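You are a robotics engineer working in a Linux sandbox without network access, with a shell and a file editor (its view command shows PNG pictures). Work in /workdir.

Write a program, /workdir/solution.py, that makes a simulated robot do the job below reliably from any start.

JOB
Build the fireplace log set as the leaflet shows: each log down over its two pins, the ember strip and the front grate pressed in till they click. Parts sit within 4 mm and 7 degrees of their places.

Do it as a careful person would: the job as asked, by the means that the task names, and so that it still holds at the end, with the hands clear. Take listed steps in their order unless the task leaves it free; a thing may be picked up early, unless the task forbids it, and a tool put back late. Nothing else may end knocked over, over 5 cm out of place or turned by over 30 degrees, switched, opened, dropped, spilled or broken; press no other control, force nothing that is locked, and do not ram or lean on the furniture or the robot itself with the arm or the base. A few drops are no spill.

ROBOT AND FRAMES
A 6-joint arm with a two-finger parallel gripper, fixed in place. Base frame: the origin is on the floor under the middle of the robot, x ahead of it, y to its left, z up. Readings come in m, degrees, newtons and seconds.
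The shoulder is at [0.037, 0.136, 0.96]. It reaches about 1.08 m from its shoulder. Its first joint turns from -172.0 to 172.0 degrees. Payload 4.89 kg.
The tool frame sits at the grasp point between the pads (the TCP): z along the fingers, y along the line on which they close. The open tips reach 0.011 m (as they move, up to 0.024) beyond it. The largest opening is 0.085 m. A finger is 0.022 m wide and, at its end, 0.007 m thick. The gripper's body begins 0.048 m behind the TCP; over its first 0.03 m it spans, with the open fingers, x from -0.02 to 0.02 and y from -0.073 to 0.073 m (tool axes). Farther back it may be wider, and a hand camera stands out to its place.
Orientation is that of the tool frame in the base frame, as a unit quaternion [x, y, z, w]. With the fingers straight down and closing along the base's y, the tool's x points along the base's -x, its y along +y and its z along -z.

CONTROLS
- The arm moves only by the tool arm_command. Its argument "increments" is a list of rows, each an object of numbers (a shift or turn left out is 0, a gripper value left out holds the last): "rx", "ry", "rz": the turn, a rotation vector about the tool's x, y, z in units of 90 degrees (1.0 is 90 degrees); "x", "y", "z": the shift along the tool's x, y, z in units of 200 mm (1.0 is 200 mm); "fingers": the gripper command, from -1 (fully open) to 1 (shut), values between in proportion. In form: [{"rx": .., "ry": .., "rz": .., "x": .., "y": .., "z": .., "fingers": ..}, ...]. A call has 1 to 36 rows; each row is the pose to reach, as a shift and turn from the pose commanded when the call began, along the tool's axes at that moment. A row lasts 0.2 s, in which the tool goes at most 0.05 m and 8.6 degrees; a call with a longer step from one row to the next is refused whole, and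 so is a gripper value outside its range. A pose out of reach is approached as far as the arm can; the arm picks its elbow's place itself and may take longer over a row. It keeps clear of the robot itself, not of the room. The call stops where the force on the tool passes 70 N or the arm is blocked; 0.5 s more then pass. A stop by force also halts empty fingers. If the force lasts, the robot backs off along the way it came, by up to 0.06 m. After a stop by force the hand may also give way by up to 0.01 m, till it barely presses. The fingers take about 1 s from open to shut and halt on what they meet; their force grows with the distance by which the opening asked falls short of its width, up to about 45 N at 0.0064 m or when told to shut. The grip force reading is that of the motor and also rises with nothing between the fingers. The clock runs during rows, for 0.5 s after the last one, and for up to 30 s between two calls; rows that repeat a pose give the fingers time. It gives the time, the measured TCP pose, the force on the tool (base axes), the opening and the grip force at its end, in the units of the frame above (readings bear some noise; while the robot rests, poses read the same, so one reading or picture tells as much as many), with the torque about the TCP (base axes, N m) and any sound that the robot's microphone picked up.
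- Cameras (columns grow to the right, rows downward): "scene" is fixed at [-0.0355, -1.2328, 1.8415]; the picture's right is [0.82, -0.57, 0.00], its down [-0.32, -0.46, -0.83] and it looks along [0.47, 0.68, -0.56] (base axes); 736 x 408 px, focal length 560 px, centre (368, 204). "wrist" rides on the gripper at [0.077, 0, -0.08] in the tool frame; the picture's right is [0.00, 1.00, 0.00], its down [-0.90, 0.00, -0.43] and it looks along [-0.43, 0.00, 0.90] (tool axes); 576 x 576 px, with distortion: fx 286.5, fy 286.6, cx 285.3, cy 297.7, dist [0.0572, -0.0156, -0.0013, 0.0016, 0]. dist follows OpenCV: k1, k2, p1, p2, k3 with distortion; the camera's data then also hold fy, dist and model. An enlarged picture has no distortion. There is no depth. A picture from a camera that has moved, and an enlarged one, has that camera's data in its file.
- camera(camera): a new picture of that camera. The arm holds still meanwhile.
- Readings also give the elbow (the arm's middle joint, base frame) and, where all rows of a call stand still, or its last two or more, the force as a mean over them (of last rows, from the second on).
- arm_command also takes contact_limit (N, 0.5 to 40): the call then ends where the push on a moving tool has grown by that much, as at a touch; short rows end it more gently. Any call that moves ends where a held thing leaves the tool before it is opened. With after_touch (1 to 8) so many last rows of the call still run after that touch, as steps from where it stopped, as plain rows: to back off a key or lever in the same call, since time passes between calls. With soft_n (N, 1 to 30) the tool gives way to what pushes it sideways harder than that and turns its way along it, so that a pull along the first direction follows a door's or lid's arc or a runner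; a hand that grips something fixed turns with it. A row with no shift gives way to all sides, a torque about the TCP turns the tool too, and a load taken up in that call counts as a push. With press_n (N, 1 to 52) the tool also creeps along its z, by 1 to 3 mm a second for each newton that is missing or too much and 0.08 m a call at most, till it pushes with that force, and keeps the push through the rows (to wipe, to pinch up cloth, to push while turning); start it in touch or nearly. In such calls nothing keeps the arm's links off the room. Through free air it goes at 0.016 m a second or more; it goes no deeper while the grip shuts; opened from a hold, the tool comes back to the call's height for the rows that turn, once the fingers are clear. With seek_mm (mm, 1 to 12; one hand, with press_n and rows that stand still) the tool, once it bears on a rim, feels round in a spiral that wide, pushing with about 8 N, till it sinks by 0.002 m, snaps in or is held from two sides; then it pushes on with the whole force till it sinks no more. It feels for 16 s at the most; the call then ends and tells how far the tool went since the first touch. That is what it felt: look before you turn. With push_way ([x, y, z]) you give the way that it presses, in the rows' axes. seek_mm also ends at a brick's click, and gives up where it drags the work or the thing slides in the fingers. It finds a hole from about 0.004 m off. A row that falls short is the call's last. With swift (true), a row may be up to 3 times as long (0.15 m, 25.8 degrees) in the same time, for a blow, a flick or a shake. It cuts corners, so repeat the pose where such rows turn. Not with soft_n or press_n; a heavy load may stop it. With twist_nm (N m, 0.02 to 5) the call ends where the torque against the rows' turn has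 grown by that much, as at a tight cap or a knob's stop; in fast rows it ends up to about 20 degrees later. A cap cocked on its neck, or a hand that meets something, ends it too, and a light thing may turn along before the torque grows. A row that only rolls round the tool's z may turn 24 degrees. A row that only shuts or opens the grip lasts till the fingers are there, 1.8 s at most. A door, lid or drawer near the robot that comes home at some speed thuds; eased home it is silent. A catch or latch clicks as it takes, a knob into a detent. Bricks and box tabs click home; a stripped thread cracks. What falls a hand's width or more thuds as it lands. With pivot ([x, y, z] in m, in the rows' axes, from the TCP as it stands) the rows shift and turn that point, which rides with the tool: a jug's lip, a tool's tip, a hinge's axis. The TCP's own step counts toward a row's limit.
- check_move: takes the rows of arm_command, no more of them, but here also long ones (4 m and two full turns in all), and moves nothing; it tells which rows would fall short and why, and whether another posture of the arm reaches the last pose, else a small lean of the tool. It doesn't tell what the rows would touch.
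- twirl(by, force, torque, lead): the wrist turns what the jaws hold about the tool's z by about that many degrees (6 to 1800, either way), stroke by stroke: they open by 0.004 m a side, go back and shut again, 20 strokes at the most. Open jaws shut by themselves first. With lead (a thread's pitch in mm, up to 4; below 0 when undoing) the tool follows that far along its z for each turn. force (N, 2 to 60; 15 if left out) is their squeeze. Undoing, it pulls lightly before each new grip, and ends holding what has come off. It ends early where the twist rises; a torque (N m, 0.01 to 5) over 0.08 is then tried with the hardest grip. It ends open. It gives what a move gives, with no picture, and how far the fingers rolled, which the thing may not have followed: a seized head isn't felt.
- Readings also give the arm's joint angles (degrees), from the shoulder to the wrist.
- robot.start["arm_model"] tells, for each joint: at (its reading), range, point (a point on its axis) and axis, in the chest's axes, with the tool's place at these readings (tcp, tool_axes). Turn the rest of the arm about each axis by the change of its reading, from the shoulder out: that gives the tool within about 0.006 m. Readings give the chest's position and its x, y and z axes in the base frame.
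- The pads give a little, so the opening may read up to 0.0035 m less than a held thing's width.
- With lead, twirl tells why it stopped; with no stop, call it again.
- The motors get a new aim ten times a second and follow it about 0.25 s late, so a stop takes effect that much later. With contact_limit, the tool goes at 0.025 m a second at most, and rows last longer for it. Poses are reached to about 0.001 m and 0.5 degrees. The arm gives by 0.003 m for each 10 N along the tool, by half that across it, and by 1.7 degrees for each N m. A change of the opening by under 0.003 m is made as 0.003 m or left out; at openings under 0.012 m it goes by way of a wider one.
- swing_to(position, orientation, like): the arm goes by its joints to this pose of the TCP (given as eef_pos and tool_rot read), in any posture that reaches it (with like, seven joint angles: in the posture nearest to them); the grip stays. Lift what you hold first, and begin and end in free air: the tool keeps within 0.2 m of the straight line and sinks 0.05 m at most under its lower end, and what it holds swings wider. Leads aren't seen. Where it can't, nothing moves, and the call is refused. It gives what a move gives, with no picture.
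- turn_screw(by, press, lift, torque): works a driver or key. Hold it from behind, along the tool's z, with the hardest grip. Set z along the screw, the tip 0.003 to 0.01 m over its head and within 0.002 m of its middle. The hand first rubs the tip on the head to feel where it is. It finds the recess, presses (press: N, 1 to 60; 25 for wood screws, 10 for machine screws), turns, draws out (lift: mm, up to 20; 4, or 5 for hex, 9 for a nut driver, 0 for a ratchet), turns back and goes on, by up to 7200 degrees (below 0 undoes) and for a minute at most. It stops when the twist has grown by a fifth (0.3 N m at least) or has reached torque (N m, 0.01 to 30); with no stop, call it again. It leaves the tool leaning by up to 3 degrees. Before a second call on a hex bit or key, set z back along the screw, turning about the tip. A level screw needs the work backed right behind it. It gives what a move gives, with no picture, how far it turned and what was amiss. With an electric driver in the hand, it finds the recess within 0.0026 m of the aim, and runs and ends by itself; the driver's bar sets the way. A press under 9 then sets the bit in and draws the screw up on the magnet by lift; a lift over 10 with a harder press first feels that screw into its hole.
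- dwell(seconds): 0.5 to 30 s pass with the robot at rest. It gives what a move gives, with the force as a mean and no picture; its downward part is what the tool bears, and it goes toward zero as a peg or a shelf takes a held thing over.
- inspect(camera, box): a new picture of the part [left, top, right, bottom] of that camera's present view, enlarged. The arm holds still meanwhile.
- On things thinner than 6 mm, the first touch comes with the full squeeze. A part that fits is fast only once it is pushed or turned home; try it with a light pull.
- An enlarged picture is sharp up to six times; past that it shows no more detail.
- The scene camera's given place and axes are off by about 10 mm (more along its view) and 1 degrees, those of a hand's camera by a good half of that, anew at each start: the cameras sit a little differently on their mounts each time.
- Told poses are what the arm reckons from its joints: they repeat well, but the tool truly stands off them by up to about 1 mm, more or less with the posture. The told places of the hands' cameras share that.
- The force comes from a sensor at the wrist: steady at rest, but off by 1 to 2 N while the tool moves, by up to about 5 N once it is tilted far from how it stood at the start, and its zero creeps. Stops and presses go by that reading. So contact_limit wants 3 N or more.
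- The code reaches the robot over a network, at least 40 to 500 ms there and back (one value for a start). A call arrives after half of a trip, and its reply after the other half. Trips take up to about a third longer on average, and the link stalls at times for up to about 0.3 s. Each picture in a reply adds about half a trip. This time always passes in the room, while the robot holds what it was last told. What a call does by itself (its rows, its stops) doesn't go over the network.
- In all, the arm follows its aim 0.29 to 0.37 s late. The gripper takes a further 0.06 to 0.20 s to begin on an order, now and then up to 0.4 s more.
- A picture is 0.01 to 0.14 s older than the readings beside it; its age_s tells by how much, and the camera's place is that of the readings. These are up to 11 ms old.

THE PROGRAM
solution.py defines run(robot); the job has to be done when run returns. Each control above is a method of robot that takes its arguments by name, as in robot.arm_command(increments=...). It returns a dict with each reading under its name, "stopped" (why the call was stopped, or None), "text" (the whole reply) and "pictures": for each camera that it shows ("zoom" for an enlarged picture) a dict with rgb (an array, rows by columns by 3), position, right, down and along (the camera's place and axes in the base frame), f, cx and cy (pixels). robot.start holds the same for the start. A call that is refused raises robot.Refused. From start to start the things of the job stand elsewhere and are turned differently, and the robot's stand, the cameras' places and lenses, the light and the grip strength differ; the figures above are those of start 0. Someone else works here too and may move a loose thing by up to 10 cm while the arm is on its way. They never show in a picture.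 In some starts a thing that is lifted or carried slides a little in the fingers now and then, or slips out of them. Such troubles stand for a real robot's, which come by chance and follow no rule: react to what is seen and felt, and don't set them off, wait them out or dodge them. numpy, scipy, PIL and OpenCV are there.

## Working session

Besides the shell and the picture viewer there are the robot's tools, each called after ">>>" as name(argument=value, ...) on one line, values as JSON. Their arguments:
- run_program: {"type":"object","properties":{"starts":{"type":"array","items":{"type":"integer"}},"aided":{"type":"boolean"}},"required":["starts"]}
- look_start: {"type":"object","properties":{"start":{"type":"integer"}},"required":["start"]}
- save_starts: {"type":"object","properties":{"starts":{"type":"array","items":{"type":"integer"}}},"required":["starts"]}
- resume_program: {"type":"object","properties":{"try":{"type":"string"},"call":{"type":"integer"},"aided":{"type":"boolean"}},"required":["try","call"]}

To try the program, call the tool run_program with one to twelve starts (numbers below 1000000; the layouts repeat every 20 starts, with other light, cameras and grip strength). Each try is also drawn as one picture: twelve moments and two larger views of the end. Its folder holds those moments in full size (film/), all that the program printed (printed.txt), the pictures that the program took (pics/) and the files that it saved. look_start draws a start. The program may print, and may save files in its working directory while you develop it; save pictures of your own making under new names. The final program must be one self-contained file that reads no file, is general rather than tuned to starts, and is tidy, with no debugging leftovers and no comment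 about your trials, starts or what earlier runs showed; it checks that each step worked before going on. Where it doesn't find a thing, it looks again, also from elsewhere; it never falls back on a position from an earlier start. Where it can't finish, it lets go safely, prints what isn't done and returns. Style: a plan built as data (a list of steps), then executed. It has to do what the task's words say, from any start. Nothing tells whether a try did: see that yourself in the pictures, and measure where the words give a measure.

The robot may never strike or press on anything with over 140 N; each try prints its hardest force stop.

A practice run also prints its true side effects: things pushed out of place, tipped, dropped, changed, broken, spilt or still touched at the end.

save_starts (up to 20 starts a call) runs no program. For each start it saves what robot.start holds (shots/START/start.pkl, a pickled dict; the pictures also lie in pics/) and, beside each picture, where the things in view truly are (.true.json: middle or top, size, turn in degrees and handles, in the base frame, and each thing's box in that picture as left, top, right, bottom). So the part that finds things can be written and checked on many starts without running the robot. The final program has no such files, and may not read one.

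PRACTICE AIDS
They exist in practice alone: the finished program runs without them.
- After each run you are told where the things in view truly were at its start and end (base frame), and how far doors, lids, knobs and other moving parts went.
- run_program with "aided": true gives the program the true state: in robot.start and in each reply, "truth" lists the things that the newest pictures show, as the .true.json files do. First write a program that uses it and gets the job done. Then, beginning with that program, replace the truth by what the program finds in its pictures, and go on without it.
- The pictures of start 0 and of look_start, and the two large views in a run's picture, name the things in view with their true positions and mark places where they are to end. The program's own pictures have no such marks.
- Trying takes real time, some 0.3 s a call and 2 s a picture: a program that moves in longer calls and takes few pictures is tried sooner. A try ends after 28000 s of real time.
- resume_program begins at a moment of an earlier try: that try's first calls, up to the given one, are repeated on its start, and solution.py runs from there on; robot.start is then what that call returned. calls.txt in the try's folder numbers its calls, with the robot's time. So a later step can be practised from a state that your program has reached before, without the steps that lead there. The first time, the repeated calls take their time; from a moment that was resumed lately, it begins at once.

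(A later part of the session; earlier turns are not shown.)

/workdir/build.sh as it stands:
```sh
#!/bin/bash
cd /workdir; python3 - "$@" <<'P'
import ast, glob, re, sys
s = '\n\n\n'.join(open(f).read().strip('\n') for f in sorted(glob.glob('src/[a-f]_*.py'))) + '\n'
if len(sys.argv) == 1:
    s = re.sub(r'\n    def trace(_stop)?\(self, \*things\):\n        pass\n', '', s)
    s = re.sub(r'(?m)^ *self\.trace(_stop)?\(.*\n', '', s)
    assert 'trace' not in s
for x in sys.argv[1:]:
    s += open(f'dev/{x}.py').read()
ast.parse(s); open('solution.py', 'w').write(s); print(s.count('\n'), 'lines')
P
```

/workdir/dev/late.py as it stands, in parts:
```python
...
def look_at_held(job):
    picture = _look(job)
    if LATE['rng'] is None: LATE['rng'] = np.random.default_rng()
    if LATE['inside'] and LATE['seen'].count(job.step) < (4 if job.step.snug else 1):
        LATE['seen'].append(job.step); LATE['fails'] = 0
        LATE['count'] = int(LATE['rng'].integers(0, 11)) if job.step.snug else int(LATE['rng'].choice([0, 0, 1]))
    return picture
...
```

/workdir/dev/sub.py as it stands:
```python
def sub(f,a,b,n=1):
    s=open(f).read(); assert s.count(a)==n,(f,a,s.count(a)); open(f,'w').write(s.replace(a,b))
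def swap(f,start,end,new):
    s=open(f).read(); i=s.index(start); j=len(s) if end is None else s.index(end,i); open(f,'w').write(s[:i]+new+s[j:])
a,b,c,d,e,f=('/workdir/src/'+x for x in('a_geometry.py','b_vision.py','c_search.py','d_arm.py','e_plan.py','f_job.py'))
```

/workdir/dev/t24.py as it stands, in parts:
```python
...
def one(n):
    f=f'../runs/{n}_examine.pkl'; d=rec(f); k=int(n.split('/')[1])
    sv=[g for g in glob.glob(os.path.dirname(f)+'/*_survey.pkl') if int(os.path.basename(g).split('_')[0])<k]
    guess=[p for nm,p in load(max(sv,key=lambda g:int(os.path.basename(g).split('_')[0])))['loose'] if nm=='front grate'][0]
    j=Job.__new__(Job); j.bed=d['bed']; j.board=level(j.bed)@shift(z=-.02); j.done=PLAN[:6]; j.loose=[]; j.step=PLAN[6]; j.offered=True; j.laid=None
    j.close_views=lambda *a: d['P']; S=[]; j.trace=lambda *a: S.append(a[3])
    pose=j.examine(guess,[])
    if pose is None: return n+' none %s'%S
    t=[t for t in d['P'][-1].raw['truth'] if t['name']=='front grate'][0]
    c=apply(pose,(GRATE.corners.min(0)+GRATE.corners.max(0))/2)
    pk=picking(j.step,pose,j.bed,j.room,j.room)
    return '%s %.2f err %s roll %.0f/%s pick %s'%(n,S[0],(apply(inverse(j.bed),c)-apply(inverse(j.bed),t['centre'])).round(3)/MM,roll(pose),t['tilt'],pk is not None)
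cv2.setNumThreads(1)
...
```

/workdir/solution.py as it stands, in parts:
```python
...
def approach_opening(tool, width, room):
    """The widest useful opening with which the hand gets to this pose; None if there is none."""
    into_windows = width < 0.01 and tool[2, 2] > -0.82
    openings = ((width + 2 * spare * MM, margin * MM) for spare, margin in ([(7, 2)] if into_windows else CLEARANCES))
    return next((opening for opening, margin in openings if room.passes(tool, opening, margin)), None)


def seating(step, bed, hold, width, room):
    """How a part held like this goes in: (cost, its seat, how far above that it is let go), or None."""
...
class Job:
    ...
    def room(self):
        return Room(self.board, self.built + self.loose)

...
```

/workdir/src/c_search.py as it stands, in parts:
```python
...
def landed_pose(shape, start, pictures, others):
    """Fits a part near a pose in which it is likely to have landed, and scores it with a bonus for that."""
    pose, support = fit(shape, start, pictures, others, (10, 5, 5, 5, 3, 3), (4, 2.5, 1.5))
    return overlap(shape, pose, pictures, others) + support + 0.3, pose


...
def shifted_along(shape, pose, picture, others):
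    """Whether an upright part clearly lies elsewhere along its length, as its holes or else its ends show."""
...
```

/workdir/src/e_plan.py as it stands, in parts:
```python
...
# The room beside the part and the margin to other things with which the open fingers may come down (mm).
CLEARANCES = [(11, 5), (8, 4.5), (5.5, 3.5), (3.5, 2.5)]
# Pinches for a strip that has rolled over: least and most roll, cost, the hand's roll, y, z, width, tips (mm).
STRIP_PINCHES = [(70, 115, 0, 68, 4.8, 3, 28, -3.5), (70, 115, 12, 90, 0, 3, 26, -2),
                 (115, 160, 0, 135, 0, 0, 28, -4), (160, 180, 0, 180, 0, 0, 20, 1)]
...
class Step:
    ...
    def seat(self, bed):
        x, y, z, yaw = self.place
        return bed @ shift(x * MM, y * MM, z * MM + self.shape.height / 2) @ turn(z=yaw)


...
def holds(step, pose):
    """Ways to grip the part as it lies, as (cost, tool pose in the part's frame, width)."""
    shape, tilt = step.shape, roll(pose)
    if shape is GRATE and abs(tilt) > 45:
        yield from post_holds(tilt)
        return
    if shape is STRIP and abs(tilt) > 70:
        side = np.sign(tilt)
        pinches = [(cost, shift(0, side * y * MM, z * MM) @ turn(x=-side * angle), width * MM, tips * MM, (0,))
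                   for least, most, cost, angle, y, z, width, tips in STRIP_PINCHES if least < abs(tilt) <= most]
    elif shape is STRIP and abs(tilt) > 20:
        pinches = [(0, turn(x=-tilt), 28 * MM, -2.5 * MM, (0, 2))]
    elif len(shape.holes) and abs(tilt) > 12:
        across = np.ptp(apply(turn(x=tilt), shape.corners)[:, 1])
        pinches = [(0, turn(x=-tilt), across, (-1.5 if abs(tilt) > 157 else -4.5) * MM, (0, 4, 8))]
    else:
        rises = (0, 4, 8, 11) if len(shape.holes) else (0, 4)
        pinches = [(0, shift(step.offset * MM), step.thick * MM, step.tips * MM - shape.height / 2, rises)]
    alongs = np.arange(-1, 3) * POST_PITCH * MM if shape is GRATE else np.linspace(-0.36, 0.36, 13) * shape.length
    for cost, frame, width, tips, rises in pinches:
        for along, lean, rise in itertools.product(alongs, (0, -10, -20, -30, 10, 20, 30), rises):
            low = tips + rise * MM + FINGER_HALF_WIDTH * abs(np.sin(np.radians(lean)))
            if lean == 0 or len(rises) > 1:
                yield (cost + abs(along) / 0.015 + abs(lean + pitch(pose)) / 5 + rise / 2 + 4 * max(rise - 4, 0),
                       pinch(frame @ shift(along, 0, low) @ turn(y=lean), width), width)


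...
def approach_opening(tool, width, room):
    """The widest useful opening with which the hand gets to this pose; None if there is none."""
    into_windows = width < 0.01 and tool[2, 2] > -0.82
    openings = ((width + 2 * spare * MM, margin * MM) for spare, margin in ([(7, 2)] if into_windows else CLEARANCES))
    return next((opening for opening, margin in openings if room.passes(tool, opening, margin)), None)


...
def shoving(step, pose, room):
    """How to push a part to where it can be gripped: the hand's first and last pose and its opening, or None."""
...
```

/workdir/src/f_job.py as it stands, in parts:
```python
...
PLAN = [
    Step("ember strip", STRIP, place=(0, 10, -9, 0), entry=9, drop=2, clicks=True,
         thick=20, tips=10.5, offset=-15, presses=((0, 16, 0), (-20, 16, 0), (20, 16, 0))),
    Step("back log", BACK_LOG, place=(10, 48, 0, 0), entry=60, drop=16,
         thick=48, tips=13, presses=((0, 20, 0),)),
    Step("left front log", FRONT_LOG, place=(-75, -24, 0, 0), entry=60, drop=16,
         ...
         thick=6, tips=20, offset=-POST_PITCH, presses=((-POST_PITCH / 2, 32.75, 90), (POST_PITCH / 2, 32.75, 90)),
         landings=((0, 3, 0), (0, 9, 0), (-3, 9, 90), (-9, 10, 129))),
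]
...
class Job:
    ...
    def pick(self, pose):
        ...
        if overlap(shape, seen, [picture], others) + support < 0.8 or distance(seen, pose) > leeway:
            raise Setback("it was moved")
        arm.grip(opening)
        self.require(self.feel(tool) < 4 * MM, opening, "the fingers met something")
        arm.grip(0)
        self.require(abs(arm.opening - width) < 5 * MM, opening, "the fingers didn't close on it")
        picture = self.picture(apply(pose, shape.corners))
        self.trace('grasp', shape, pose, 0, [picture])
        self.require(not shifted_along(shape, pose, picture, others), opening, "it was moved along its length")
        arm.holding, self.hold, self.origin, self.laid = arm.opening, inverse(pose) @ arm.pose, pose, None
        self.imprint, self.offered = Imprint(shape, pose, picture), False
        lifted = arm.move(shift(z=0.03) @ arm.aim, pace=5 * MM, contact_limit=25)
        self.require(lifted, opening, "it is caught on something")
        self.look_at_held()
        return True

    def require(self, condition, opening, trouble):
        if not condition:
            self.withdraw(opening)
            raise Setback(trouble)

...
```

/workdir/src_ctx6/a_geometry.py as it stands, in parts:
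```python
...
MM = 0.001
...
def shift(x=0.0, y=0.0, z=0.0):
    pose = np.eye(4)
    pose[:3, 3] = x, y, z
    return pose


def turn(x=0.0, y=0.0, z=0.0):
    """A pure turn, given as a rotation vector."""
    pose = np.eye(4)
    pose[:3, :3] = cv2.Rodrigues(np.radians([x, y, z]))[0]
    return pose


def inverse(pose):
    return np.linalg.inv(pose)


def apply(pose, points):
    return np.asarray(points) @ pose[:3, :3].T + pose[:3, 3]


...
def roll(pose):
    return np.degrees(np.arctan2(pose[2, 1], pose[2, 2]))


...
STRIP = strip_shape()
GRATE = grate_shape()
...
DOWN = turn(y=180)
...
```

```bash
cd /workdir/dev && python3 - <<'P'
from sub import *
sub(f, 'landings=((0, 3, 0), (0, 9, 0), (-3, 9, 90), (-9, 10, 129))', 'landings=((0, 3, 0), (0, 9, 0), (2, 8, -19), (-3, 9, 90), (-9, 10, 129))')
sub(e, '''CLEARANCES = [(11, 5), (8, 4.5), (5.5, 3.5), (3.5, 2.5)]
''', '''CLEARANCES = [(11, 5), (8, 4.5), (5.5, 3.5), (3.5, 2.5)]
GRATE_CLEARANCES = [*CLEARANCES, (3.5, 0.5), (2.5, 0.5)]
''')
sub(e, '''    into_windows = width < 0.01 and tool[2, 2] > -0.82
    openings = ((width + 2 * spare * MM, margin * MM) for spare, margin in ([(7, 2)] if into_windows else CLEARANCES))
''', '''    into_windows = tool[2, 2] > -0.82
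    clearances = CLEARANCES if width > 0.01 else [(7, 2)] if into_windows else GRATE_CLEARANCES
    openings = ((width + 2 * spare * MM, margin * MM) for spare, margin in clearances)
''')
sub('t24.py', "t['tilt'],pk is not None)", "t['tilt'],(apply(inverse(j.bed),(pk[0]@pk[1])[:3,3]).round(3)/MM,round(pk[3]/MM)) if pk else 'shove %s'%(shoving(j.step,pose,j.room) is not None))")
P
OMP_NUM_THREADS=1 timeout 570 python3 t24.py 039_start103/777 039_start103/847 039_start103/1030 039_start118/669 039_start118/749 039_start118/796 038_start103/576 038_start103/611
```

```text
multiprocessing.pool.RemoteTraceback: 
"""
Traceback (most recent call last):
  File "/workdir/dev/t24.py", line 7, in one
    guess=[p for nm,p in load(max(sv,key=lambda g:int(os.path.basename(g).split('_')[0])))['loose'] if nm=='front grate'][0]
          ~~~~~~~~~~~~~~~~~~~~~~~~~~~~~~~~~~~~~~~~~~~~~~~~~~~~~~~~~~~~~~~~~~~~~~~~~~~~~~~~~~~~~~~~~~~~~~~~~~~~~~~~~~~~~~~^^^
IndexError: list index out of range
"""

The above exception was the direct cause of the following exception:

Traceback (most recent call last):
  File "/workdir/dev/t24.py", line 18, in <module>
    print('\n'.join(Pool(2).map(one,N)).replace('_start',':'))
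                    ~~~~~~~~~~~^^^^^^^
IndexError: list index out of range
```

```bash
cd /workdir/dev && python3 - <<'P'
from sub import *
sub('t24.py', "if nm=='front grate'][0]\n    j=", "if nm=='front grate']; guess=guess[0] if guess else PLAN[6].seat(d['bed'])\n    j=")
P
OMP_NUM_THREADS=1 timeout 570 python3 t24.py 039_start103/777 039_start103/847 039_start103/1030 039_start118/669 039_start118/749 039_start118/796 038_start103/576 038_start103/611
```

```text
039:103/777 1.20 err [-0. -0. -0.] roll -19/19 pick (array([ -0., -47.,  45.]), 13)
039:103/847 1.20 err [-0. -0. -0.] roll -20/19 pick (array([ -0., -47.,  45.]), 13)
039:103/1030 1.21 err [-0. -0. -0.] roll -19/19 pick (array([ -0., -47.,  46.]), 13)
039:118/669 1.18 err [ 0. -1.  4.] roll 0/2 pick (array([-32., -64.,  44.]), 13)
039:118/749 1.16 err [-1.  0. -2.] roll -1/2 pick (array([-33., -62.,  39.]), 13)
039:118/796 1.15 err [-1.  0. -2.] roll -1/2 pick (array([-33., -62.,  39.]), 13)
038:103/576 1.17 err [ 1. -2.  3.] roll 0/2 pick (array([-32., -64.,  45.]), 13)
038:103/611 1.20 err [ 1. -1.  3.] roll 0/2 pick (array([-32., -63.,  44.]), 13)
```

```bash
cd /workdir && ./build.sh && awk 'length>120' solution.py; ./build.sh overlay late
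```

```text
1623 lines
1744 lines
```

>>> run_program(starts=[103,118,111], aided=true)

```text
start 103: the program ran to its end; ended at 962 s after 549 calls; force stops 0; side effects: none; picture: runs/040_start103/film.png
truly, at the start (base frame, m): log bed middle [0.828, -0.022, 0.79], turned -86.0 degrees; back log middle [0.806, 0.327, 0.77], turned 4.0 degrees; front log middle [0.736, 0.238, 0.77], turned 4.0 degrees; front log middle [0.892, 0.237, 0.77], turned 4.0 degrees; birch log middle [0.871, -0.235, 0.764], turned 4.0 degrees; charred log middle [0.816, -0.309, 0.764], turned 4.0 degrees; ember strip middle [0.706, -0.03, 0.763], turned -86.0 degrees; front grate middle [0.85, -0.377, 0.776], turned 4.0 degrees
truly, at the end (base frame, m): log bed middle [0.828, -0.022, 0.79], turned -86.0 degrees; back log middle [0.876, -0.029, 0.79], turned -87.0 degrees; front log middle [0.799, 0.051, 0.79], turned -85.0 degrees; front log middle [0.809, -0.098, 0.79], turned -86.0 degrees; birch log middle [0.834, 0.061, 0.824], turned -33.0 degrees; charred log middle [0.842, -0.079, 0.824], turned -22.0 degrees; ember strip middle [0.838, -0.022, 0.774], turned -86.0 degrees; front grate middle [0.765, -0.026, 0.787], turned -86.0 degrees
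The log set is built.

start 118: the program ran to its end; ended at 1830 s after 1053 calls; force stops 0; side effects: none; picture: runs/040_start118/film.png
truly, at the start (base frame, m): log bed middle [0.771, -0.127, 0.79], turned -89.0 degrees; back log middle [0.762, 0.223, 0.77], turned 1.0 degrees; front log middle [0.69, 0.136, 0.77], turned 1.0 degrees; front log middle [0.845, 0.13, 0.77], turned 1.0 degrees; birch log middle [0.807, -0.341, 0.764], turned 1.0 degrees; charred log middle [0.749, -0.412, 0.764], turned 1.0 degrees; ember strip middle [0.649, -0.13, 0.763], turned -89.0 degrees; front grate middle [0.78, -0.482, 0.776], turned 1.0 degrees; plywood board middle [0.771, -0.127, 0.746], turned -89.0 degrees
truly, at the end (base frame, m): log bed middle [0.772, -0.127, 0.79], turned -89.0 degrees; back log middle [0.82, -0.136, 0.79], turned -89.0 degrees; front log middle [0.749, -0.203, 0.79], turned -88.0 degrees; front log middle [0.746, -0.052, 0.79], turned -87.0 degrees; birch log middle [0.781, -0.044, 0.824], turned -36.0 degrees; charred log middle [0.786, -0.184, 0.824], turned -25.0 degrees; ember strip middle [0.782, -0.127, 0.774], turned -89.0 degrees; front grate middle [0.709, -0.127, 0.791], turned -88.0 degrees; plywood board middle [0.771, -0.127, 0.746], turned -89.0 degrees; log set leaflet middle [1.069, 0.17, 0.873], turned -93.0 degrees
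front grate: it slipped out of the fingers
front grate: the fingers met something
front grate: the fingers met something
front grate: the fingers met something
front grate: the fingers met something
front grate: the fingers met something
front grate: the fingers met something
front grate: the fingers met something
front grate: the fingers met something
front grate: the fingers met something
gave up

start 111: the program ran to its end; ended at 2215 s after 1030 calls; force stops 0; side effects: none; picture: runs/040_start111/film.png
truly, at the start (base frame, m): log bed middle [0.808, -0.12, 0.79], turned -91.0 degrees; back log middle [0.811, 0.23, 0.77], turned -1.0 degrees; front log middle [0.735, 0.146, 0.77], turned -1.0 degrees; front log middle [0.89, 0.134, 0.77], turned -1.0 degrees; birch log middle [0.836, -0.335, 0.764], turned -1.0 degrees; charred log middle [0.776, -0.405, 0.764], turned -1.0 degrees; ember strip middle [0.686, -0.119, 0.763], turned -91.0 degrees; front grate middle [0.805, -0.475, 0.776], turned -1.0 degrees
truly, at the end (base frame, m): log bed middle [0.808, -0.12, 0.79], turned -91.0 degrees; back log middle [0.857, -0.131, 0.79], turned -91.0 degrees; front log middle [0.784, -0.195, 0.79], turned -91.0 degrees; front log middle [0.785, -0.045, 0.79], turned -89.0 degrees; birch log middle [0.821, -0.037, 0.824], turned -38.0 degrees; charred log middle [0.82, -0.178, 0.824], turned -27.0 degrees; ember strip middle [0.818, -0.12, 0.774], turned -91.0 degrees; front grate middle [0.745, -0.113, 0.791], turned -90.0 degrees; plywood board middle [0.808, -0.12, 0.746], turned -91.0 degrees
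left front log: it was moved
left front log: it slipped out of the fingers
front grate: it slipped out of the fingers
front grate: it was moved along its length
front grate: it was moved along its length
front grate: it was moved along its length
front grate: it was moved along its length
front grate: it was moved along its length
front grate: it was moved along its length
front grate: it was moved along its length
front grate: it was moved along its length
gave up
```

```bash
cd /workdir && for s in 118 111; do echo == $s; grep -B1 -A600 'front grate: dropped' runs/040_start$s/dev.txt | grep "examine\|>>\|shove\|let go\|feel" | sed -E 's/ +/ /g; s/front grate//; s/ F \[[^]]*\]//' | cut -c1-110 | awk '/dropped|slipped/{buf=prev "\n"; n=0} {prev=$0; if(n++<11) buf=buf $0 "\n"} END{printf "%s", buf}'; done
```

```text
== 118
 let go at z 833.1 row 0 of 3
>> : dropped on purpose
623 1056s examine  1.17 [ -2.5 -63.1 2.4] h-0.5 p0.9 r-1.8 | err [ 0.9 0.9 -2.3] 0.1 tilt 2
627 feel 11.5 tool [-14.5 -62.8 63.7] h89.8 p0.1 r-0.1 w 0.0
633 feel 9.8 tool [-31.5 -61.4 48.8] h-0.3 p0.9 r-1.9 w 12.7
>> : the fingers met something
697 1193s examine  1.16 [ -2.5 -63. 2.8] h-0.3 p0.9 r-1.7 | err [ 0.8 0.9 -1.8] -0.8 tilt 2
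701 feel 11.5 tool [-15. -62.8 63.7] h89.9 p0.2 r0.1 w 0.0
708 feel 9.2 tool [-31.4 -61.4 48.7] h-0.3 p1.0 r-1.8 w 12.7
>> : the fingers met something
749 1286s examine  1.21 [ -2. -63.3 3.2] h-0.1 p1.2 r-2.2 | err [ 0.3 0.8 -0.8] -0.6 tilt 2
754 feel 10.6 tool [-14.7 -63. 62.9] h90.2 p0.2 r0.0 w 0.0
== 111
 let go at z 827.7 row 0 of 6
>> : dropped on purpose
603 1270s examine  1.14 [ -0.1 -62.9 6.7] h-0.1 p0.6 r0.4 | err [-1.4 -6.9 3.2] -0.6 tilt 2
607 feel 12.1 tool [-14.6 -62.9 64.4] h90.1 p0.2 r0.0 w 0.0
614 feel 1.6 tool [-28.9 -63.5 44.6] h-0.2 p0.7 r0.6 w 12.7
>> : it was moved along its length
663 1410s examine  1.13 [ 0.2 -64.4 8.8] h0.0 p0.0 r-0.0 | err [-0.6 -7.5 3.3] -0.4 tilt 2
667 feel 14.3 tool [-15.1 -62.7 66.6] h90.1 p0.0 r0.0 w 0.0
>> : it was moved along its length
717 1532s examine  1.13 [ -0. -64.4 8.9] h0.0 p0.0 r0.3 | err [-0.7 -7.3 3.5] -0.5 tilt 2
721 feel 14.3 tool [-15. -62.7 66.6] h90.0 p-0.1 r0.0 w 0.0
>> : it was moved along its length
```

```bash
cd /workdir/dev && python3 - <<'P'
from sub import *
sub(e, '''GRATE_CLEARANCES = [*CLEARANCES, (3.5, 0.5), (2.5, 0.5)]
''', '')
sub(e, '''    into_windows = tool[2, 2] > -0.82
    clearances = CLEARANCES if width > 0.01 else [(7, 2)] if into_windows else GRATE_CLEARANCES
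    openings = ((width + 2 * spare * MM, margin * MM) for spare, margin in clearances)
''', '''    into_windows = width < 0.01 and tool[2, 2] > -0.82
    openings = ((width + 2 * spare * MM, margin * MM) for spare, margin in ([(7, 2)] if into_windows else CLEARANCES))
''')
sub(e, '''        rises = (0, 4, 8, 11) if len(shape.holes) else (0, 4)
''', '''        rises = (0, 4) if shape is STRIP else (0, 4, 8, 11)
''')
sub(e, '''    elif len(shape.holes) and abs(tilt) > 12:
''', '''    elif shape is GRATE and abs(tilt) > 12:
        pinches = [(0, shift(0, 0, 27 * MM) @ turn(x=-share * tilt), step.thick * MM, 0, (0,)) for share in (0, 0.5)]
    elif len(shape.holes) and abs(tilt) > 12:
''')
sub(c, '(10, 5, 5, 5, 3, 3), (4, 2.5, 1.5))', '(10, 5, 5, 0.05, 3, 3), (4, 2.5, 1.5))')
sub(f, '''        self.require(not shifted_along(shape, pose, picture, others), opening, "it was moved along its length")
''', '''        self.require(self.offered or not shifted_along(shape, pose, picture, others), opening, "it was moved along")
''')
sub('t24.py', "round(pk[3]/MM)) if", "round(pk[3]/MM),roll(pk[0]@pk[1]@DOWN).round()) if")
P
ls ../runs/040_start1{18,11}/*examine.pkl | tail -n 100 | grep -c .; OMP_NUM_THREADS=1 timeout 570 python3 t24.py 039_start103/777 039_start103/1030 039_start118/669 039_start118/749 038_start103/576 040_start118/623 040_start118/749 040_start111/603 040_start111/663 038_start119/558 038_start119/642
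```

```text
39
039:103/777 1.21 err [-0. -0. -0.] roll -19/19 pick shove False
039:103/1030 1.20 err [-0. -0. -0.] roll -19/19 pick shove False
039:118/669 1.17 err [ 0. -0.  4.] roll 0/2 pick (array([-32., -64.,  44.]), 13, np.float64(0.0))
039:118/749 1.17 err [-1.  0. -2.] roll 0/2 pick (array([-37., -62.,  48.]), 13, np.float64(0.0))
038:103/576 1.16 err [ 1. -1.  3.] roll 0/2 pick (array([-32., -64.,  45.]), 13, np.float64(0.0))
040:118/623 1.17 err [-1.  1. -2.] roll 0/2 pick (array([-32., -62.,  47.]), 13, np.float64(0.0))
040:118/749 1.17 err [-1.  1. -1.] roll 0/2 pick (array([-35., -62.,  50.]), 13, np.float64(0.0))
040:111/603 1.14 err [ 7. -1.  3.] roll -0/2 pick (array([-34., -63.,  45.]), 13, np.float64(-0.0))
040:111/663 1.13 err [ 7. -1.  3.] roll 0/2 pick (array([-30., -64.,  45.]), 13, np.float64(0.0))
038:119/558 1.45 err [-0. -0. -0.] roll 129/129 pick (array([ -2., -93.,  19.]), 28, np.float64(0.0))
038:119/642 1.40 err [-0. -0. -0.] roll 90/90 pick (array([ -2., -95.,  28.]), 20, np.float64(1.0))
```

```bash
cd /workdir/dev && python3 - <<'P'
from sub import *
sub(e, '''    elif shape is GRATE and abs(tilt) > 12:
        pinches = [(0, shift(0, 0, 27 * MM) @ turn(x=-share * tilt), step.thick * MM, 0, (0,)) for share in (0, 0.5)]
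''', '')
sub(e, '''CLEARANCES = [(11, 5), (8, 4.5), (5.5, 3.5), (3.5, 2.5)]
''', '''CLEARANCES = [(11, 5), (8, 4.5), (5.5, 3.5), (3.5, 2.5)]
GRATE_CLEARANCES = [*CLEARANCES, (3, 1.5)]
''')
sub(e, '''    into_windows = width < 0.01 and tool[2, 2] > -0.82
    openings = ((width + 2 * spare * MM, margin * MM) for spare, margin in ([(7, 2)] if into_windows else CLEARANCES))
''', '''    into_windows = tool[2, 2] > -0.82
    clearances = CLEARANCES if width > 0.01 else [(7, 2)] if into_windows else GRATE_CLEARANCES
    openings = ((width + 2 * spare * MM, margin * MM) for spare, margin in clearances)
''')
sub('late.py', "(4 if job.step.snug else 1)", "(4 if job.step.snug else 0)")
sub('late.py', "integers(0, 11)", "integers(1, 10)")
P
OMP_NUM_THREADS=1 timeout 570 python3 t24.py 039_start103/777 039_start103/1030 039_start118/749 040_start118/623 040_start118/749 040_start111/603; cd ..; ./build.sh && awk 'length>120' solution.py; ./build.sh overlay late
```

```text
039:103/777 1.21 err [-0. -0. -0.] roll -19/19 pick shove False
039:103/1030 1.20 err [-0. -0. -0.] roll -19/19 pick shove False
039:118/749 1.17 err [-1.  0. -2.] roll 0/2 pick (array([-33., -62.,  39.]), 12, np.float64(0.0))
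040:118/623 1.17 err [-1.  1. -2.] roll 0/2 pick (array([-32., -62.,  39.]), 12, np.float64(0.0))
040:118/749 1.17 err [-1.  1. -1.] roll 0/2 pick (array([-31., -62.,  40.]), 12, np.float64(0.0))
040:111/603 1.14 err [ 7. -1.  3.] roll -0/2 pick (array([-30., -63.,  43.]), 12, np.float64(-0.0))
1623 lines
1744 lines
```

```bash
cd /workdir/dev && python3 - <<'P'
from sub import *
sub(e, '''GRATE_CLEARANCES = [*CLEARANCES, (3, 1.5)]
''', '')
sub(e, '''    """The widest useful opening with which the hand gets to this pose; None if there is none."""
    into_windows = tool[2, 2] > -0.82
    clearances = CLEARANCES if width > 0.01 else [(7, 2)] if into_windows else GRATE_CLEARANCES
''', '''    """The widest useful opening with which the hand gets to this pose; None if there is none.

    The windows of a lying grate take one opening only, and behind a leaning grate there is little room.
    """
    lying, leaning = width < 0.01 and tool[2, 2] > -0.82, width < 0.01 and abs(tool[2, 1]) > 0.2
    clearances = [(7, 2)] if lying else [*CLEARANCES, (3.5, 0.5)] if leaning else CLEARANCES
''')
P
OMP_NUM_THREADS=1 timeout 570 python3 t24.py 039_start103/777 039_start103/1030 039_start118/749 040_start118/623; cd ..; ./build.sh && awk 'length>120' solution.py; ./build.sh overlay late
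```

```text
039:103/777 1.21 err [-0. -0. -0.] roll -19/19 pick (array([ -0., -47.,  45.]), 13, np.float64(-19.0))
039:103/1030 1.20 err [-0. -0. -0.] roll -19/19 pick (array([ -1., -48.,  46.]), 13, np.float64(-19.0))
039:118/749 1.17 err [-1.  0. -2.] roll 0/2 pick (array([-37., -62.,  48.]), 13, np.float64(0.0))
040:118/623 1.17 err [-1.  1. -2.] roll 0/2 pick (array([-32., -62.,  47.]), 13, np.float64(0.0))
1625 lines
1746 lines
```

>>> run_program(starts=[118,111,103], aided=true)

```text
start 118: the program ran to its end; ended at 1052 s after 590 calls; force stops 0; side effects: none; picture: runs/041_start118/film.png
truly, at the start (base frame, m): log bed middle [0.771, -0.127, 0.79], turned -89.0 degrees; back log middle [0.762, 0.223, 0.77], turned 1.0 degrees; front log middle [0.69, 0.136, 0.77], turned 1.0 degrees; front log middle [0.845, 0.13, 0.77], turned 1.0 degrees; birch log middle [0.807, -0.341, 0.764], turned 1.0 degrees; charred log middle [0.749, -0.412, 0.764], turned 1.0 degrees; ember strip middle [0.649, -0.13, 0.763], turned -89.0 degrees; front grate middle [0.78, -0.482, 0.776], turned 1.0 degrees; plywood board middle [0.771, -0.127, 0.746], turned -89.0 degrees
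truly, at the end (base frame, m): log bed middle [0.771, -0.127, 0.79], turned -89.0 degrees; back log middle [0.82, -0.135, 0.79], turned -89.0 degrees; front log middle [0.745, -0.052, 0.79], turned -87.0 degrees; front log middle [0.749, -0.202, 0.79], turned -89.0 degrees; birch log middle [0.781, -0.044, 0.824], turned -36.0 degrees; charred log middle [0.786, -0.184, 0.824], turned -24.0 degrees; ember strip middle [0.781, -0.127, 0.774], turned -89.0 degrees; front grate middle [0.708, -0.128, 0.787], turned -89.0 degrees; plywood board middle [0.771, -0.127, 0.746], turned -89.0 degrees
back log: it was moved
The log set is built.

start 111: the program ran to its end; ended at 1517 s after 687 calls; force stops 0; side effects: none; picture: runs/041_start111/film.png
truly, at the start (base frame, m): log bed middle [0.808, -0.12, 0.79], turned -91.0 degrees; back log middle [0.811, 0.23, 0.77], turned -1.0 degrees; front log middle [0.735, 0.146, 0.77], turned -1.0 degrees; front log middle [0.89, 0.134, 0.77], turned -1.0 degrees; birch log middle [0.836, -0.335, 0.764], turned -1.0 degrees; charred log middle [0.776, -0.405, 0.764], turned -1.0 degrees; ember strip middle [0.686, -0.119, 0.763], turned -91.0 degrees; front grate middle [0.805, -0.475, 0.776], turned -1.0 degrees
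truly, at the end (base frame, m): log bed middle [0.808, -0.12, 0.79], turned -91.0 degrees; back log middle [0.855, -0.13, 0.79], turned -91.0 degrees; front log middle [0.783, -0.195, 0.79], turned -91.0 degrees; front log middle [0.785, -0.045, 0.79], turned -89.0 degrees; birch log middle [0.82, -0.038, 0.824], turned -38.0 degrees; charred log middle [0.819, -0.178, 0.824], turned -26.0 degrees; ember strip middle [0.818, -0.121, 0.774], turned -91.0 degrees; front grate middle [0.745, -0.12, 0.787], turned -91.0 degrees
back log: it slipped out of the fingers
front grate: it slipped out of the fingers
The log set is built.

start 103: the program ran to its end; ended at 1155 s after 652 calls; force stops 0; side effects: none; picture: runs/041_start103/film.png
truly, at the start (base frame, m): log bed middle [0.828, -0.022, 0.79], turned -86.0 degrees; back log middle [0.806, 0.327, 0.77], turned 4.0 degrees; front log middle [0.736, 0.238, 0.77], turned 4.0 degrees; front log middle [0.892, 0.237, 0.77], turned 4.0 degrees; birch log middle [0.871, -0.235, 0.764], turned 4.0 degrees; charred log middle [0.816, -0.309, 0.764], turned 4.0 degrees; ember strip middle [0.706, -0.03, 0.763], turned -86.0 degrees; front grate middle [0.85, -0.377, 0.776], turned 4.0 degrees
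truly, at the end (base frame, m): log bed middle [0.828, -0.022, 0.79], turned -86.0 degrees; back log middle [0.877, -0.029, 0.79], turned -86.0 degrees; front log middle [0.808, -0.099, 0.79], turned -86.0 degrees; front log middle [0.8, 0.051, 0.79], turned -86.0 degrees; birch log middle [0.834, 0.061, 0.824], turned -34.0 degrees; charred log middle [0.843, -0.079, 0.824], turned -22.0 degrees; ember strip middle [0.838, -0.022, 0.774], turned -86.0 degrees; front grate middle [0.765, -0.026, 0.787], turned -86.0 degrees
ember strip: it slipped out of the fingers
birch log: it slipped out of the fingers
front grate: it slipped out of the fingers
The log set is built.
```

```bash
cd /workdir/dev && python3 - <<'P'
from sub import *
sub(f, '''        self.require(self.offered or not shifted_along(shape, pose, picture, others), opening, "it was moved along")
''', '''        if not self.offered:
            self.require(not shifted_along(shape, pose, picture, others), opening, "it was moved along its length")
''')
P
cd .. && rm -rf src_ctx7 && cp -r src src_ctx7 && ./build.sh && awk 'length>120' solution.py; grep -c -i "truth\|open(\|pickle\|dlog\|trace\|practice\|bed_in_doubt" solution.py; python3 -c "import solution"; md5sum solution.py; grep -c "dropped on purpose" runs/041_*/dev.txt; diff dev/clean_035.py solution.py | grep '^>' | cut -c1-122 | head -70
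```

```text
1626 lines
0
af398e59a89c0472d8a34909ef55fa3a  solution.py
runs/041_start103/dev.txt:4
runs/041_start111/dev.txt:4
runs/041_start118/dev.txt:3
>     def apart(self, shape, others):
>         """This picture, with the part's colour counted as doubtful where one of the other bodies may have it."""
>         picture, like = copy.copy(self), self.likeness(shape)
>         picture.likenesses = {shape: np.where(self.covered(others), np.minimum(like, 0.4), like)}
>         return picture
> 
> def on_pin(shape, pose, bed):
>     """Whether a pin of the bed stands in one of a log's holes."""
>     holes = apply(inverse(bed) @ pose, shape.holes * (1, 1, 0)) / MM
>     return any(np.hypot(x - u, y - v) < 6 and z - top < 0.35 * shape.height / MM
>                for (x, y, z), (u, v, top) in itertools.product(holes, PINS))
> 
> 
>     """The roll at which a log's holes show; one on a pin is upright, and any other that shows none is on its side."""
>     if any(kind is BED and on_pin(shape, pose, place) for kind, place in others):
>         return 0
> def landed_pose(shape, start, pictures, others):
>     """Fits a part near a pose in which it is likely to have landed, and scores it with a bonus for that."""
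>     pose, support = fit(shape, start, pictures, others, (10, 5, 5, 0.05, 3, 3), (4, 2.5, 1.5))
>     return overlap(shape, pose, pictures, others) + support + 0.3, pose
> 
> 
>     that clicks has to be. landings are the ways (y, z and roll, from its seat) in which a part that
>     hardly shows against the bed comes to rest if it slips over its slot.
>     landings: tuple = ()
>         rises = (0, 4) if shape is STRIP else (0, 4, 8, 11)
>     """The widest useful opening with which the hand gets to this pose; None if there is none.
> 
>     The windows of a lying grate take one opening only, and behind a leaning grate there is little room.
>     """
>     lying, leaning = width < 0.01 and tool[2, 2] > -0.82, width < 0.01 and abs(tool[2, 1]) > 0.2
>     clearances = [(7, 2)] if lying else [*CLEARANCES, (3.5, 0.5)] if leaning else CLEARANCES
>     openings = ((width + 2 * spare * MM, margin * MM) for spare, margin in clearances)
>          thick=6, tips=20, offset=-POST_PITCH, presses=((-POST_PITCH / 2, 32.75, 90), (POST_PITCH / 2, 32.75, 90)),
>          landings=((0, 3, 0), (0, 9, 0), (2, 8, -19), (-3, 9, 90), (-9, 10, 129))),
> TRIES = 20
>         self.bed = self.board = None
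>         self.done, self.loose, self.offered = [], [], False
>                 self.bed = bed
>         return not on_pin(self.step.shape, pose, self.bed) and upside_down(self.step.shape, pose, pictures, others)
>         shape, seat = self.step.shape, self.step.seat(self.bed)
>         landings = [seat @ shift(0, y * MM, z * MM) @ turn(x=angle) for y, z, angle in self.step.landings
>                     if self.offered and distance(guess, seat) < 0.09]
>         if landings:
>             pictures = [picture.apart(shape, others) for picture in pictures]
>         score, pose = best([(score, pose), *(landed_pose(shape, start, pictures, others) for start in landings)])
>             guesses = [pose for kind, pose in self.loose if kind is self.step.shape]
>             if self.offered and self.step.landings and not guesses:
>                 guesses = [self.step.seat(self.bed)]
>             for guess in guesses:
>         return misplacement(pose, seat) if score > 0.5 else None
>         leeway = (6 if self.offered else 3) * MM
>         if overlap(shape, seen, [picture], others) + support < 0.8 or distance(seen, pose) > leeway:
>         if not self.offered:
>             self.require(not shifted_along(shape, pose, picture, others), opening, "it was moved along its length")
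>         self.imprint, self.offered = Imprint(shape, pose, picture), False
>             self.offered = True
>         A part that was lost after it was offered to the bed may have pushed the bed or fallen into place.
>         One that was perched on something is first set down on the board, where it is measured better.
>         if self.bed is None or self.offered:
>         if self.offered and not self.step.clicks and self.sits():
>             return True
>         self.step, self.before, self.offered, self.arm.heard_click = step, {}, False, False
```

>>> run_program(starts=[400,401,402,403,404,405,406,407,408,409])

```text
start 400: the program ran to its end; ended at 568 s after 304 calls; force stops 0; side effects: none; picture: runs/042_start400/film.png
truly, at the start (base frame, m): log bed middle [0.833, -0.056, 0.79], turned -88.0 degrees; back log middle [0.818, 0.293, 0.77], turned 2.0 degrees; front log middle [0.747, 0.205, 0.77], turned 2.0 degrees; front log middle [0.902, 0.202, 0.77], turned 2.0 degrees; birch log middle [0.872, -0.27, 0.764], turned 2.0 degrees; charred log middle [0.809, -0.321, 0.764], turned -175.0 degrees; ember strip middle [0.711, -0.061, 0.763], turned -88.0 degrees; front grate middle [0.848, -0.411, 0.776], turned 2.0 degrees
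truly, at the end (base frame, m): log bed middle [0.833, -0.056, 0.79], turned -88.0 degrees; back log middle [0.882, -0.064, 0.79], turned -88.0 degrees; front log middle [0.806, 0.018, 0.79], turned -86.0 degrees; front log middle [0.812, -0.133, 0.79], turned 92.0 degrees; birch log middle [0.841, 0.026, 0.824], turned -35.0 degrees; charred log middle [0.848, -0.114, 0.824], turned 156.0 degrees; ember strip middle [0.843, -0.056, 0.774], turned -88.0 degrees; front grate middle [0.77, -0.059, 0.787], turned -88.0 degrees
ember strip: the fingers met something
The log set is built.

start 401: the program ran to its end; ended at 567 s after 310 calls; force stops 0; side effects: none; picture: runs/042_start401/film.png
truly, at the start (base frame, m): log bed middle [0.826, -0.108, 0.79], turned -90.0 degrees; back log middle [0.829, 0.242, 0.77], turned 0.0 degrees; front log middle [0.753, 0.158, 0.77], turned 0.0 degrees; front log middle [0.908, 0.147, 0.77], turned 0.0 degrees; birch log middle [0.854, -0.323, 0.764], turned 0.0 degrees; charred log middle [0.778, -0.399, 0.764], turned 160.0 degrees; ember strip middle [0.704, -0.107, 0.763], turned -90.0 degrees; front grate middle [0.823, -0.463, 0.776], turned 0.0 degrees
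truly, at the end (base frame, m): log bed middle [0.827, -0.108, 0.79], turned -90.0 degrees; back log middle [0.874, -0.118, 0.79], turned -91.0 degrees; front log middle [0.802, -0.183, 0.79], turned -91.0 degrees; front log middle [0.803, -0.033, 0.79], turned -89.0 degrees; birch log middle [0.839, -0.026, 0.824], turned -38.0 degrees; charred log middle [0.837, -0.166, 0.824], turned 154.0 degrees; ember strip middle [0.837, -0.108, 0.774], turned -90.0 degrees; front grate middle [0.764, -0.107, 0.787], turned -90.0 degrees
left front log: it was moved
The log set is built.

start 402: the program ran to its end; ended at 588 s after 299 calls; force stops 0; side effects: none; picture: runs/042_start402/film.png
truly, at the start (base frame, m): log bed middle [0.774, -0.052, 0.79], turned -88.0 degrees; back log middle [0.777, 0.334, 0.77], turned -8.0 degrees; front log middle [0.689, 0.21, 0.77], turned 2.0 degrees; front log middle [0.845, 0.205, 0.77], turned 2.0 degrees; birch log middle [0.812, -0.266, 0.764], turned 2.0 degrees; charred log middle [0.754, -0.338, 0.764], turned 2.0 degrees; ember strip middle [0.652, -0.057, 0.763], turned -88.0 degrees; front grate middle [0.787, -0.407, 0.776], turned 2.0 degrees
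truly, at the end (base frame, m): log bed middle [0.774, -0.052, 0.79], turned -88.0 degrees; back log middle [0.823, -0.061, 0.79], turned -88.0 degrees; front log middle [0.753, -0.128, 0.79], turned -88.0 degrees; front log middle [0.748, 0.022, 0.79], turned -87.0 degrees; birch log middle [0.783, 0.03, 0.824], turned -35.0 degrees; charred log middle [0.788, -0.109, 0.824], turned -24.0 degrees; ember strip middle [0.784, -0.052, 0.774], turned -88.0 degrees; front grate middle [0.711, -0.055, 0.787], turned -88.0 degrees; plywood board middle [0.774, -0.052, 0.746], turned -88.0 degrees
back log: it was moved
The log set is built.

start 403: the program ran to its end; ended at 1512 s after 827 calls; force stops 0; side effects: none; picture: runs/042_start403/film.png
truly, at the start (base frame, m): log bed middle [0.828, -0.022, 0.79], turned -86.0 degrees; back log middle [0.806, 0.327, 0.77], turned 4.0 degrees; front log middle [0.736, 0.238, 0.77], turned 4.0 degrees; front log middle [0.892, 0.237, 0.77], turned 4.0 degrees; birch log middle [0.871, -0.235, 0.764], turned 4.0 degrees; charred log middle [0.816, -0.309, 0.764], turned 4.0 degrees; ember strip middle [0.706, -0.03, 0.763], turned -86.0 degrees; front grate middle [0.85, -0.377, 0.776], turned 4.0 degrees
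truly, at the end (base frame, m): log bed middle [0.828, -0.022, 0.79], turned -86.0 degrees; back log middle [0.877, -0.029, 0.79], turned -86.0 degrees; front log middle [0.808, -0.099, 0.79], turned -86.0 degrees; front log middle [0.799, 0.051, 0.79], turned -86.0 degrees; birch log middle [0.835, 0.061, 0.824], turned -34.0 degrees; charred log middle [0.816, -0.356, 0.765], turned 4.0 degrees; ember strip middle [0.838, -0.022, 0.774], turned -86.0 degrees; front grate middle [0.85, -0.377, 0.776], turned 4.0 degrees; plywood board middle [0.828, -0.022, 0.746], turned -86.0 degrees
charred log: it slipped out of the fingers
charred log: there is no way to grip it
charred log: there is no way to grip it
charred log: there is no way to grip it
charred log: there is no way to grip it
charred log: there is no way to grip it
charred log: there is no way to grip it
charred log: there is no way to grip it
charred log: there is no way to grip it
charred log: there is no way to grip it
charred log: there is no way to grip it
charred log: there is no way to grip it
charred log: there is no way to grip it
charred log: there is no way to grip it
charred log: there is no way to grip it
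charred log: there is no way to grip it
charred log: there is no way to grip it
charred log: there is no way to grip it
charred log: there is no way to grip it
charred log: there is no way to grip it
Not done: charred log, front grate

start 404: the program ran to its end; ended at 703 s after 353 calls; force stops 0; side effects: none; picture: runs/042_start404/film.png
truly, at the start (base frame, m): log bed middle [0.814, -0.212, 0.79], turned -91.0 degrees; back log middle [0.817, 0.138, 0.77], turned -1.0 degrees; front log middle [0.742, 0.054, 0.77], turned -1.0 degrees; front log middle [0.897, 0.043, 0.77], turned -1.0 degrees; birch log middle [0.842, -0.427, 0.764], turned -1.0 degrees; charred log middle [0.781, -0.496, 0.764], turned -1.0 degrees; ember strip middle [0.692, -0.21, 0.763], turned -91.0 degrees; front grate middle [0.816, -0.583, 0.756], turned -11.0 degrees
truly, at the end (base frame, m): log bed middle [0.814, -0.212, 0.79], turned -91.0 degrees; back log middle [0.862, -0.223, 0.79], turned -91.0 degrees; front log middle [0.79, -0.286, 0.79], turned -90.0 degrees; front log middle [0.791, -0.137, 0.79], turned 91.0 degrees; birch log middle [0.827, -0.13, 0.824], turned -38.0 degrees; charred log middle [0.825, -0.27, 0.824], turned -26.0 degrees; ember strip middle [0.824, -0.212, 0.774], turned -91.0 degrees; front grate middle [0.751, -0.211, 0.787], turned 89.0 degrees
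The log set is built.

start 405: the program ran to its end; ended at 726 s after 353 calls; force stops 0; side effects: none; picture: runs/042_start405/film.png
truly, at the start (base frame, m): log bed middle [0.83, 0.0, 0.79], turned -89.0 degrees; back log middle [0.826, 0.35, 0.77], turned 1.0 degrees; front log middle [0.752, 0.264, 0.77], turned 1.0 degrees; front log middle [0.907, 0.256, 0.77], turned 1.0 degrees; birch log middle [0.862, -0.215, 0.764], turned 1.0 degrees; charred log middle [0.803, -0.286, 0.764], turned 1.0 degrees; ember strip middle [0.708, -0.002, 0.763], turned -89.0 degrees; front grate middle [0.851, -0.36, 0.756], turned 1.0 degrees
truly, at the end (base frame, m): log bed middle [0.83, 0.0, 0.79], turned -89.0 degrees; back log middle [0.878, -0.009, 0.79], turned -89.0 degrees; front log middle [0.806, -0.076, 0.79], turned 91.0 degrees; front log middle [0.805, 0.074, 0.79], turned -88.0 degrees; birch log middle [0.841, 0.082, 0.824], turned -36.0 degrees; charred log middle [0.843, -0.059, 0.824], turned -25.0 degrees; ember strip middle [0.84, 0.0, 0.774], turned -89.0 degrees; front grate middle [0.767, -0.001, 0.787], turned -89.0 degrees
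right front log: it was moved
The log set is built.

start 406: the program ran to its end; ended at 569 s after 288 calls; force stops 0; side effects: none; picture: runs/042_start406/film.png
truly, at the start (base frame, m): log bed middle [0.816, -0.162, 0.79], turned -92.0 degrees; back log middle [0.829, 0.188, 0.77], turned -2.0 degrees; front log middle [0.734, 0.09, 0.77], turned -91.0 degrees; front log middle [0.905, 0.09, 0.77], turned -2.0 degrees; birch log middle [0.839, -0.378, 0.764], turned -2.0 degrees; charred log middle [0.777, -0.446, 0.764], turned -2.0 degrees; ember strip middle [0.695, -0.158, 0.763], turned -92.0 degrees; front grate middle [0.804, -0.517, 0.776], turned -2.0 degrees
truly, at the end (base frame, m): log bed middle [0.817, -0.162, 0.79], turned -92.0 degrees; back log middle [0.865, -0.173, 0.79], turned -92.0 degrees; front log middle [0.795, -0.087, 0.79], turned -91.0 degrees; front log middle [0.789, -0.236, 0.79], turned -92.0 degrees; birch log middle [0.832, -0.08, 0.824], turned -39.0 degrees; charred log middle [0.827, -0.22, 0.824], turned -28.0 degrees; ember strip middle [0.827, -0.163, 0.774], turned -92.0 degrees; front grate middle [0.754, -0.16, 0.787], turned -92.0 degrees
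The log set is built.

start 407: the program ran to its end; ended at 699 s after 363 calls; force stops 0; side effects: none; picture: runs/042_start407/film.png
truly, at the start (base frame, m): log bed middle [0.733, -0.177, 0.79], turned -87.0 degrees; back log middle [0.717, 0.173, 0.77], turned 3.0 degrees; front log middle [0.646, 0.084, 0.77], turned 3.0 degrees; front log middle [0.801, 0.082, 0.77], turned 3.0 degrees; birch log middle [0.758, -0.362, 0.764], turned -3.0 degrees; charred log middle [0.717, -0.463, 0.764], turned 3.0 degrees; ember strip middle [0.612, -0.183, 0.763], turned -87.0 degrees; front grate middle [0.737, -0.549, 0.756], turned 20.0 degrees; plywood board middle [0.733, -0.177, 0.746], turned -87.0 degrees
truly, at the end (base frame, m): log bed middle [0.734, -0.177, 0.79], turned -87.0 degrees; back log middle [0.783, -0.184, 0.79], turned -87.0 degrees; front log middle [0.714, -0.253, 0.79], turned -87.0 degrees; front log middle [0.706, -0.103, 0.79], turned -86.0 degrees; birch log middle [0.741, -0.094, 0.824], turned -35.0 degrees; charred log middle [0.749, -0.234, 0.824], turned -23.0 degrees; ember strip middle [0.744, -0.176, 0.774], turned -87.0 degrees; front grate middle [0.671, -0.18, 0.787], turned -87.0 degrees; plywood board middle [0.734, -0.177, 0.746], turned -87.0 degrees
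left front log: it was moved
The log set is built.

start 408: the program ran to its end; ended at 518 s after 289 calls; force stops 0; side effects: none; picture: runs/042_start408/film.png
truly, at the start (base frame, m): log bed middle [0.807, -0.17, 0.79], turned -89.0 degrees; back log middle [0.804, 0.179, 0.77], turned 1.0 degrees; front log middle [0.729, 0.094, 0.77], turned 1.0 degrees; front log middle [0.885, 0.085, 0.77], turned 1.0 degrees; birch log middle [0.84, -0.385, 0.764], turned 1.0 degrees; charred log middle [0.78, -0.456, 0.764], turned 1.0 degrees; ember strip middle [0.685, -0.172, 0.763], turned -89.0 degrees; front grate middle [0.811, -0.525, 0.776], turned 1.0 degrees; plywood board middle [0.807, -0.17, 0.746], turned -89.0 degrees
truly, at the end (base frame, m): log bed middle [0.807, -0.171, 0.79], turned -89.0 degrees; back log middle [0.856, -0.179, 0.79], turned -89.0 degrees; front log middle [0.783, -0.245, 0.79], turned 91.0 degrees; front log middle [0.783, -0.095, 0.79], turned -88.0 degrees; birch log middle [0.818, -0.088, 0.824], turned -37.0 degrees; charred log middle [0.82, -0.228, 0.824], turned -25.0 degrees; ember strip middle [0.817, -0.171, 0.774], turned -89.0 degrees; front grate middle [0.744, -0.171, 0.787], turned -89.0 degrees
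The log set is built.

start 409: the program ran to its end; ended at 512 s after 288 calls; force stops 0; side effects: none; picture: runs/042_start409/film.png
truly, at the start (base frame, m): log bed middle [0.751, -0.063, 0.79], turned -92.0 degrees; back log middle [0.766, 0.31, 0.77], turned -178.0 degrees; front log middle [0.683, 0.204, 0.77], turned -2.0 degrees; front log middle [0.838, 0.19, 0.77], turned -2.0 degrees; birch log middle [0.775, -0.279, 0.764], turned -2.0 degrees; charred log middle [0.714, -0.347, 0.764], turned -2.0 degrees; ember strip middle [0.629, -0.06, 0.763], turned -92.0 degrees; front grate middle [0.742, -0.418, 0.776], turned -2.0 degrees
truly, at the end (base frame, m): log bed middle [0.751, -0.063, 0.79], turned -91.0 degrees; back log middle [0.799, -0.073, 0.79], turned 89.0 degrees; front log middle [0.725, -0.137, 0.79], turned -92.0 degrees; front log middle [0.729, 0.013, 0.79], turned -90.0 degrees; birch log middle [0.765, 0.02, 0.824], turned -39.0 degrees; charred log middle [0.762, -0.121, 0.824], turned -28.0 degrees; ember strip middle [0.761, -0.063, 0.774], turned -91.0 degrees; front grate middle [0.688, -0.061, 0.787], turned -91.0 degrees; plywood board middle [0.751, -0.063, 0.746], turned -92.0 degrees
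The log set is built.
```

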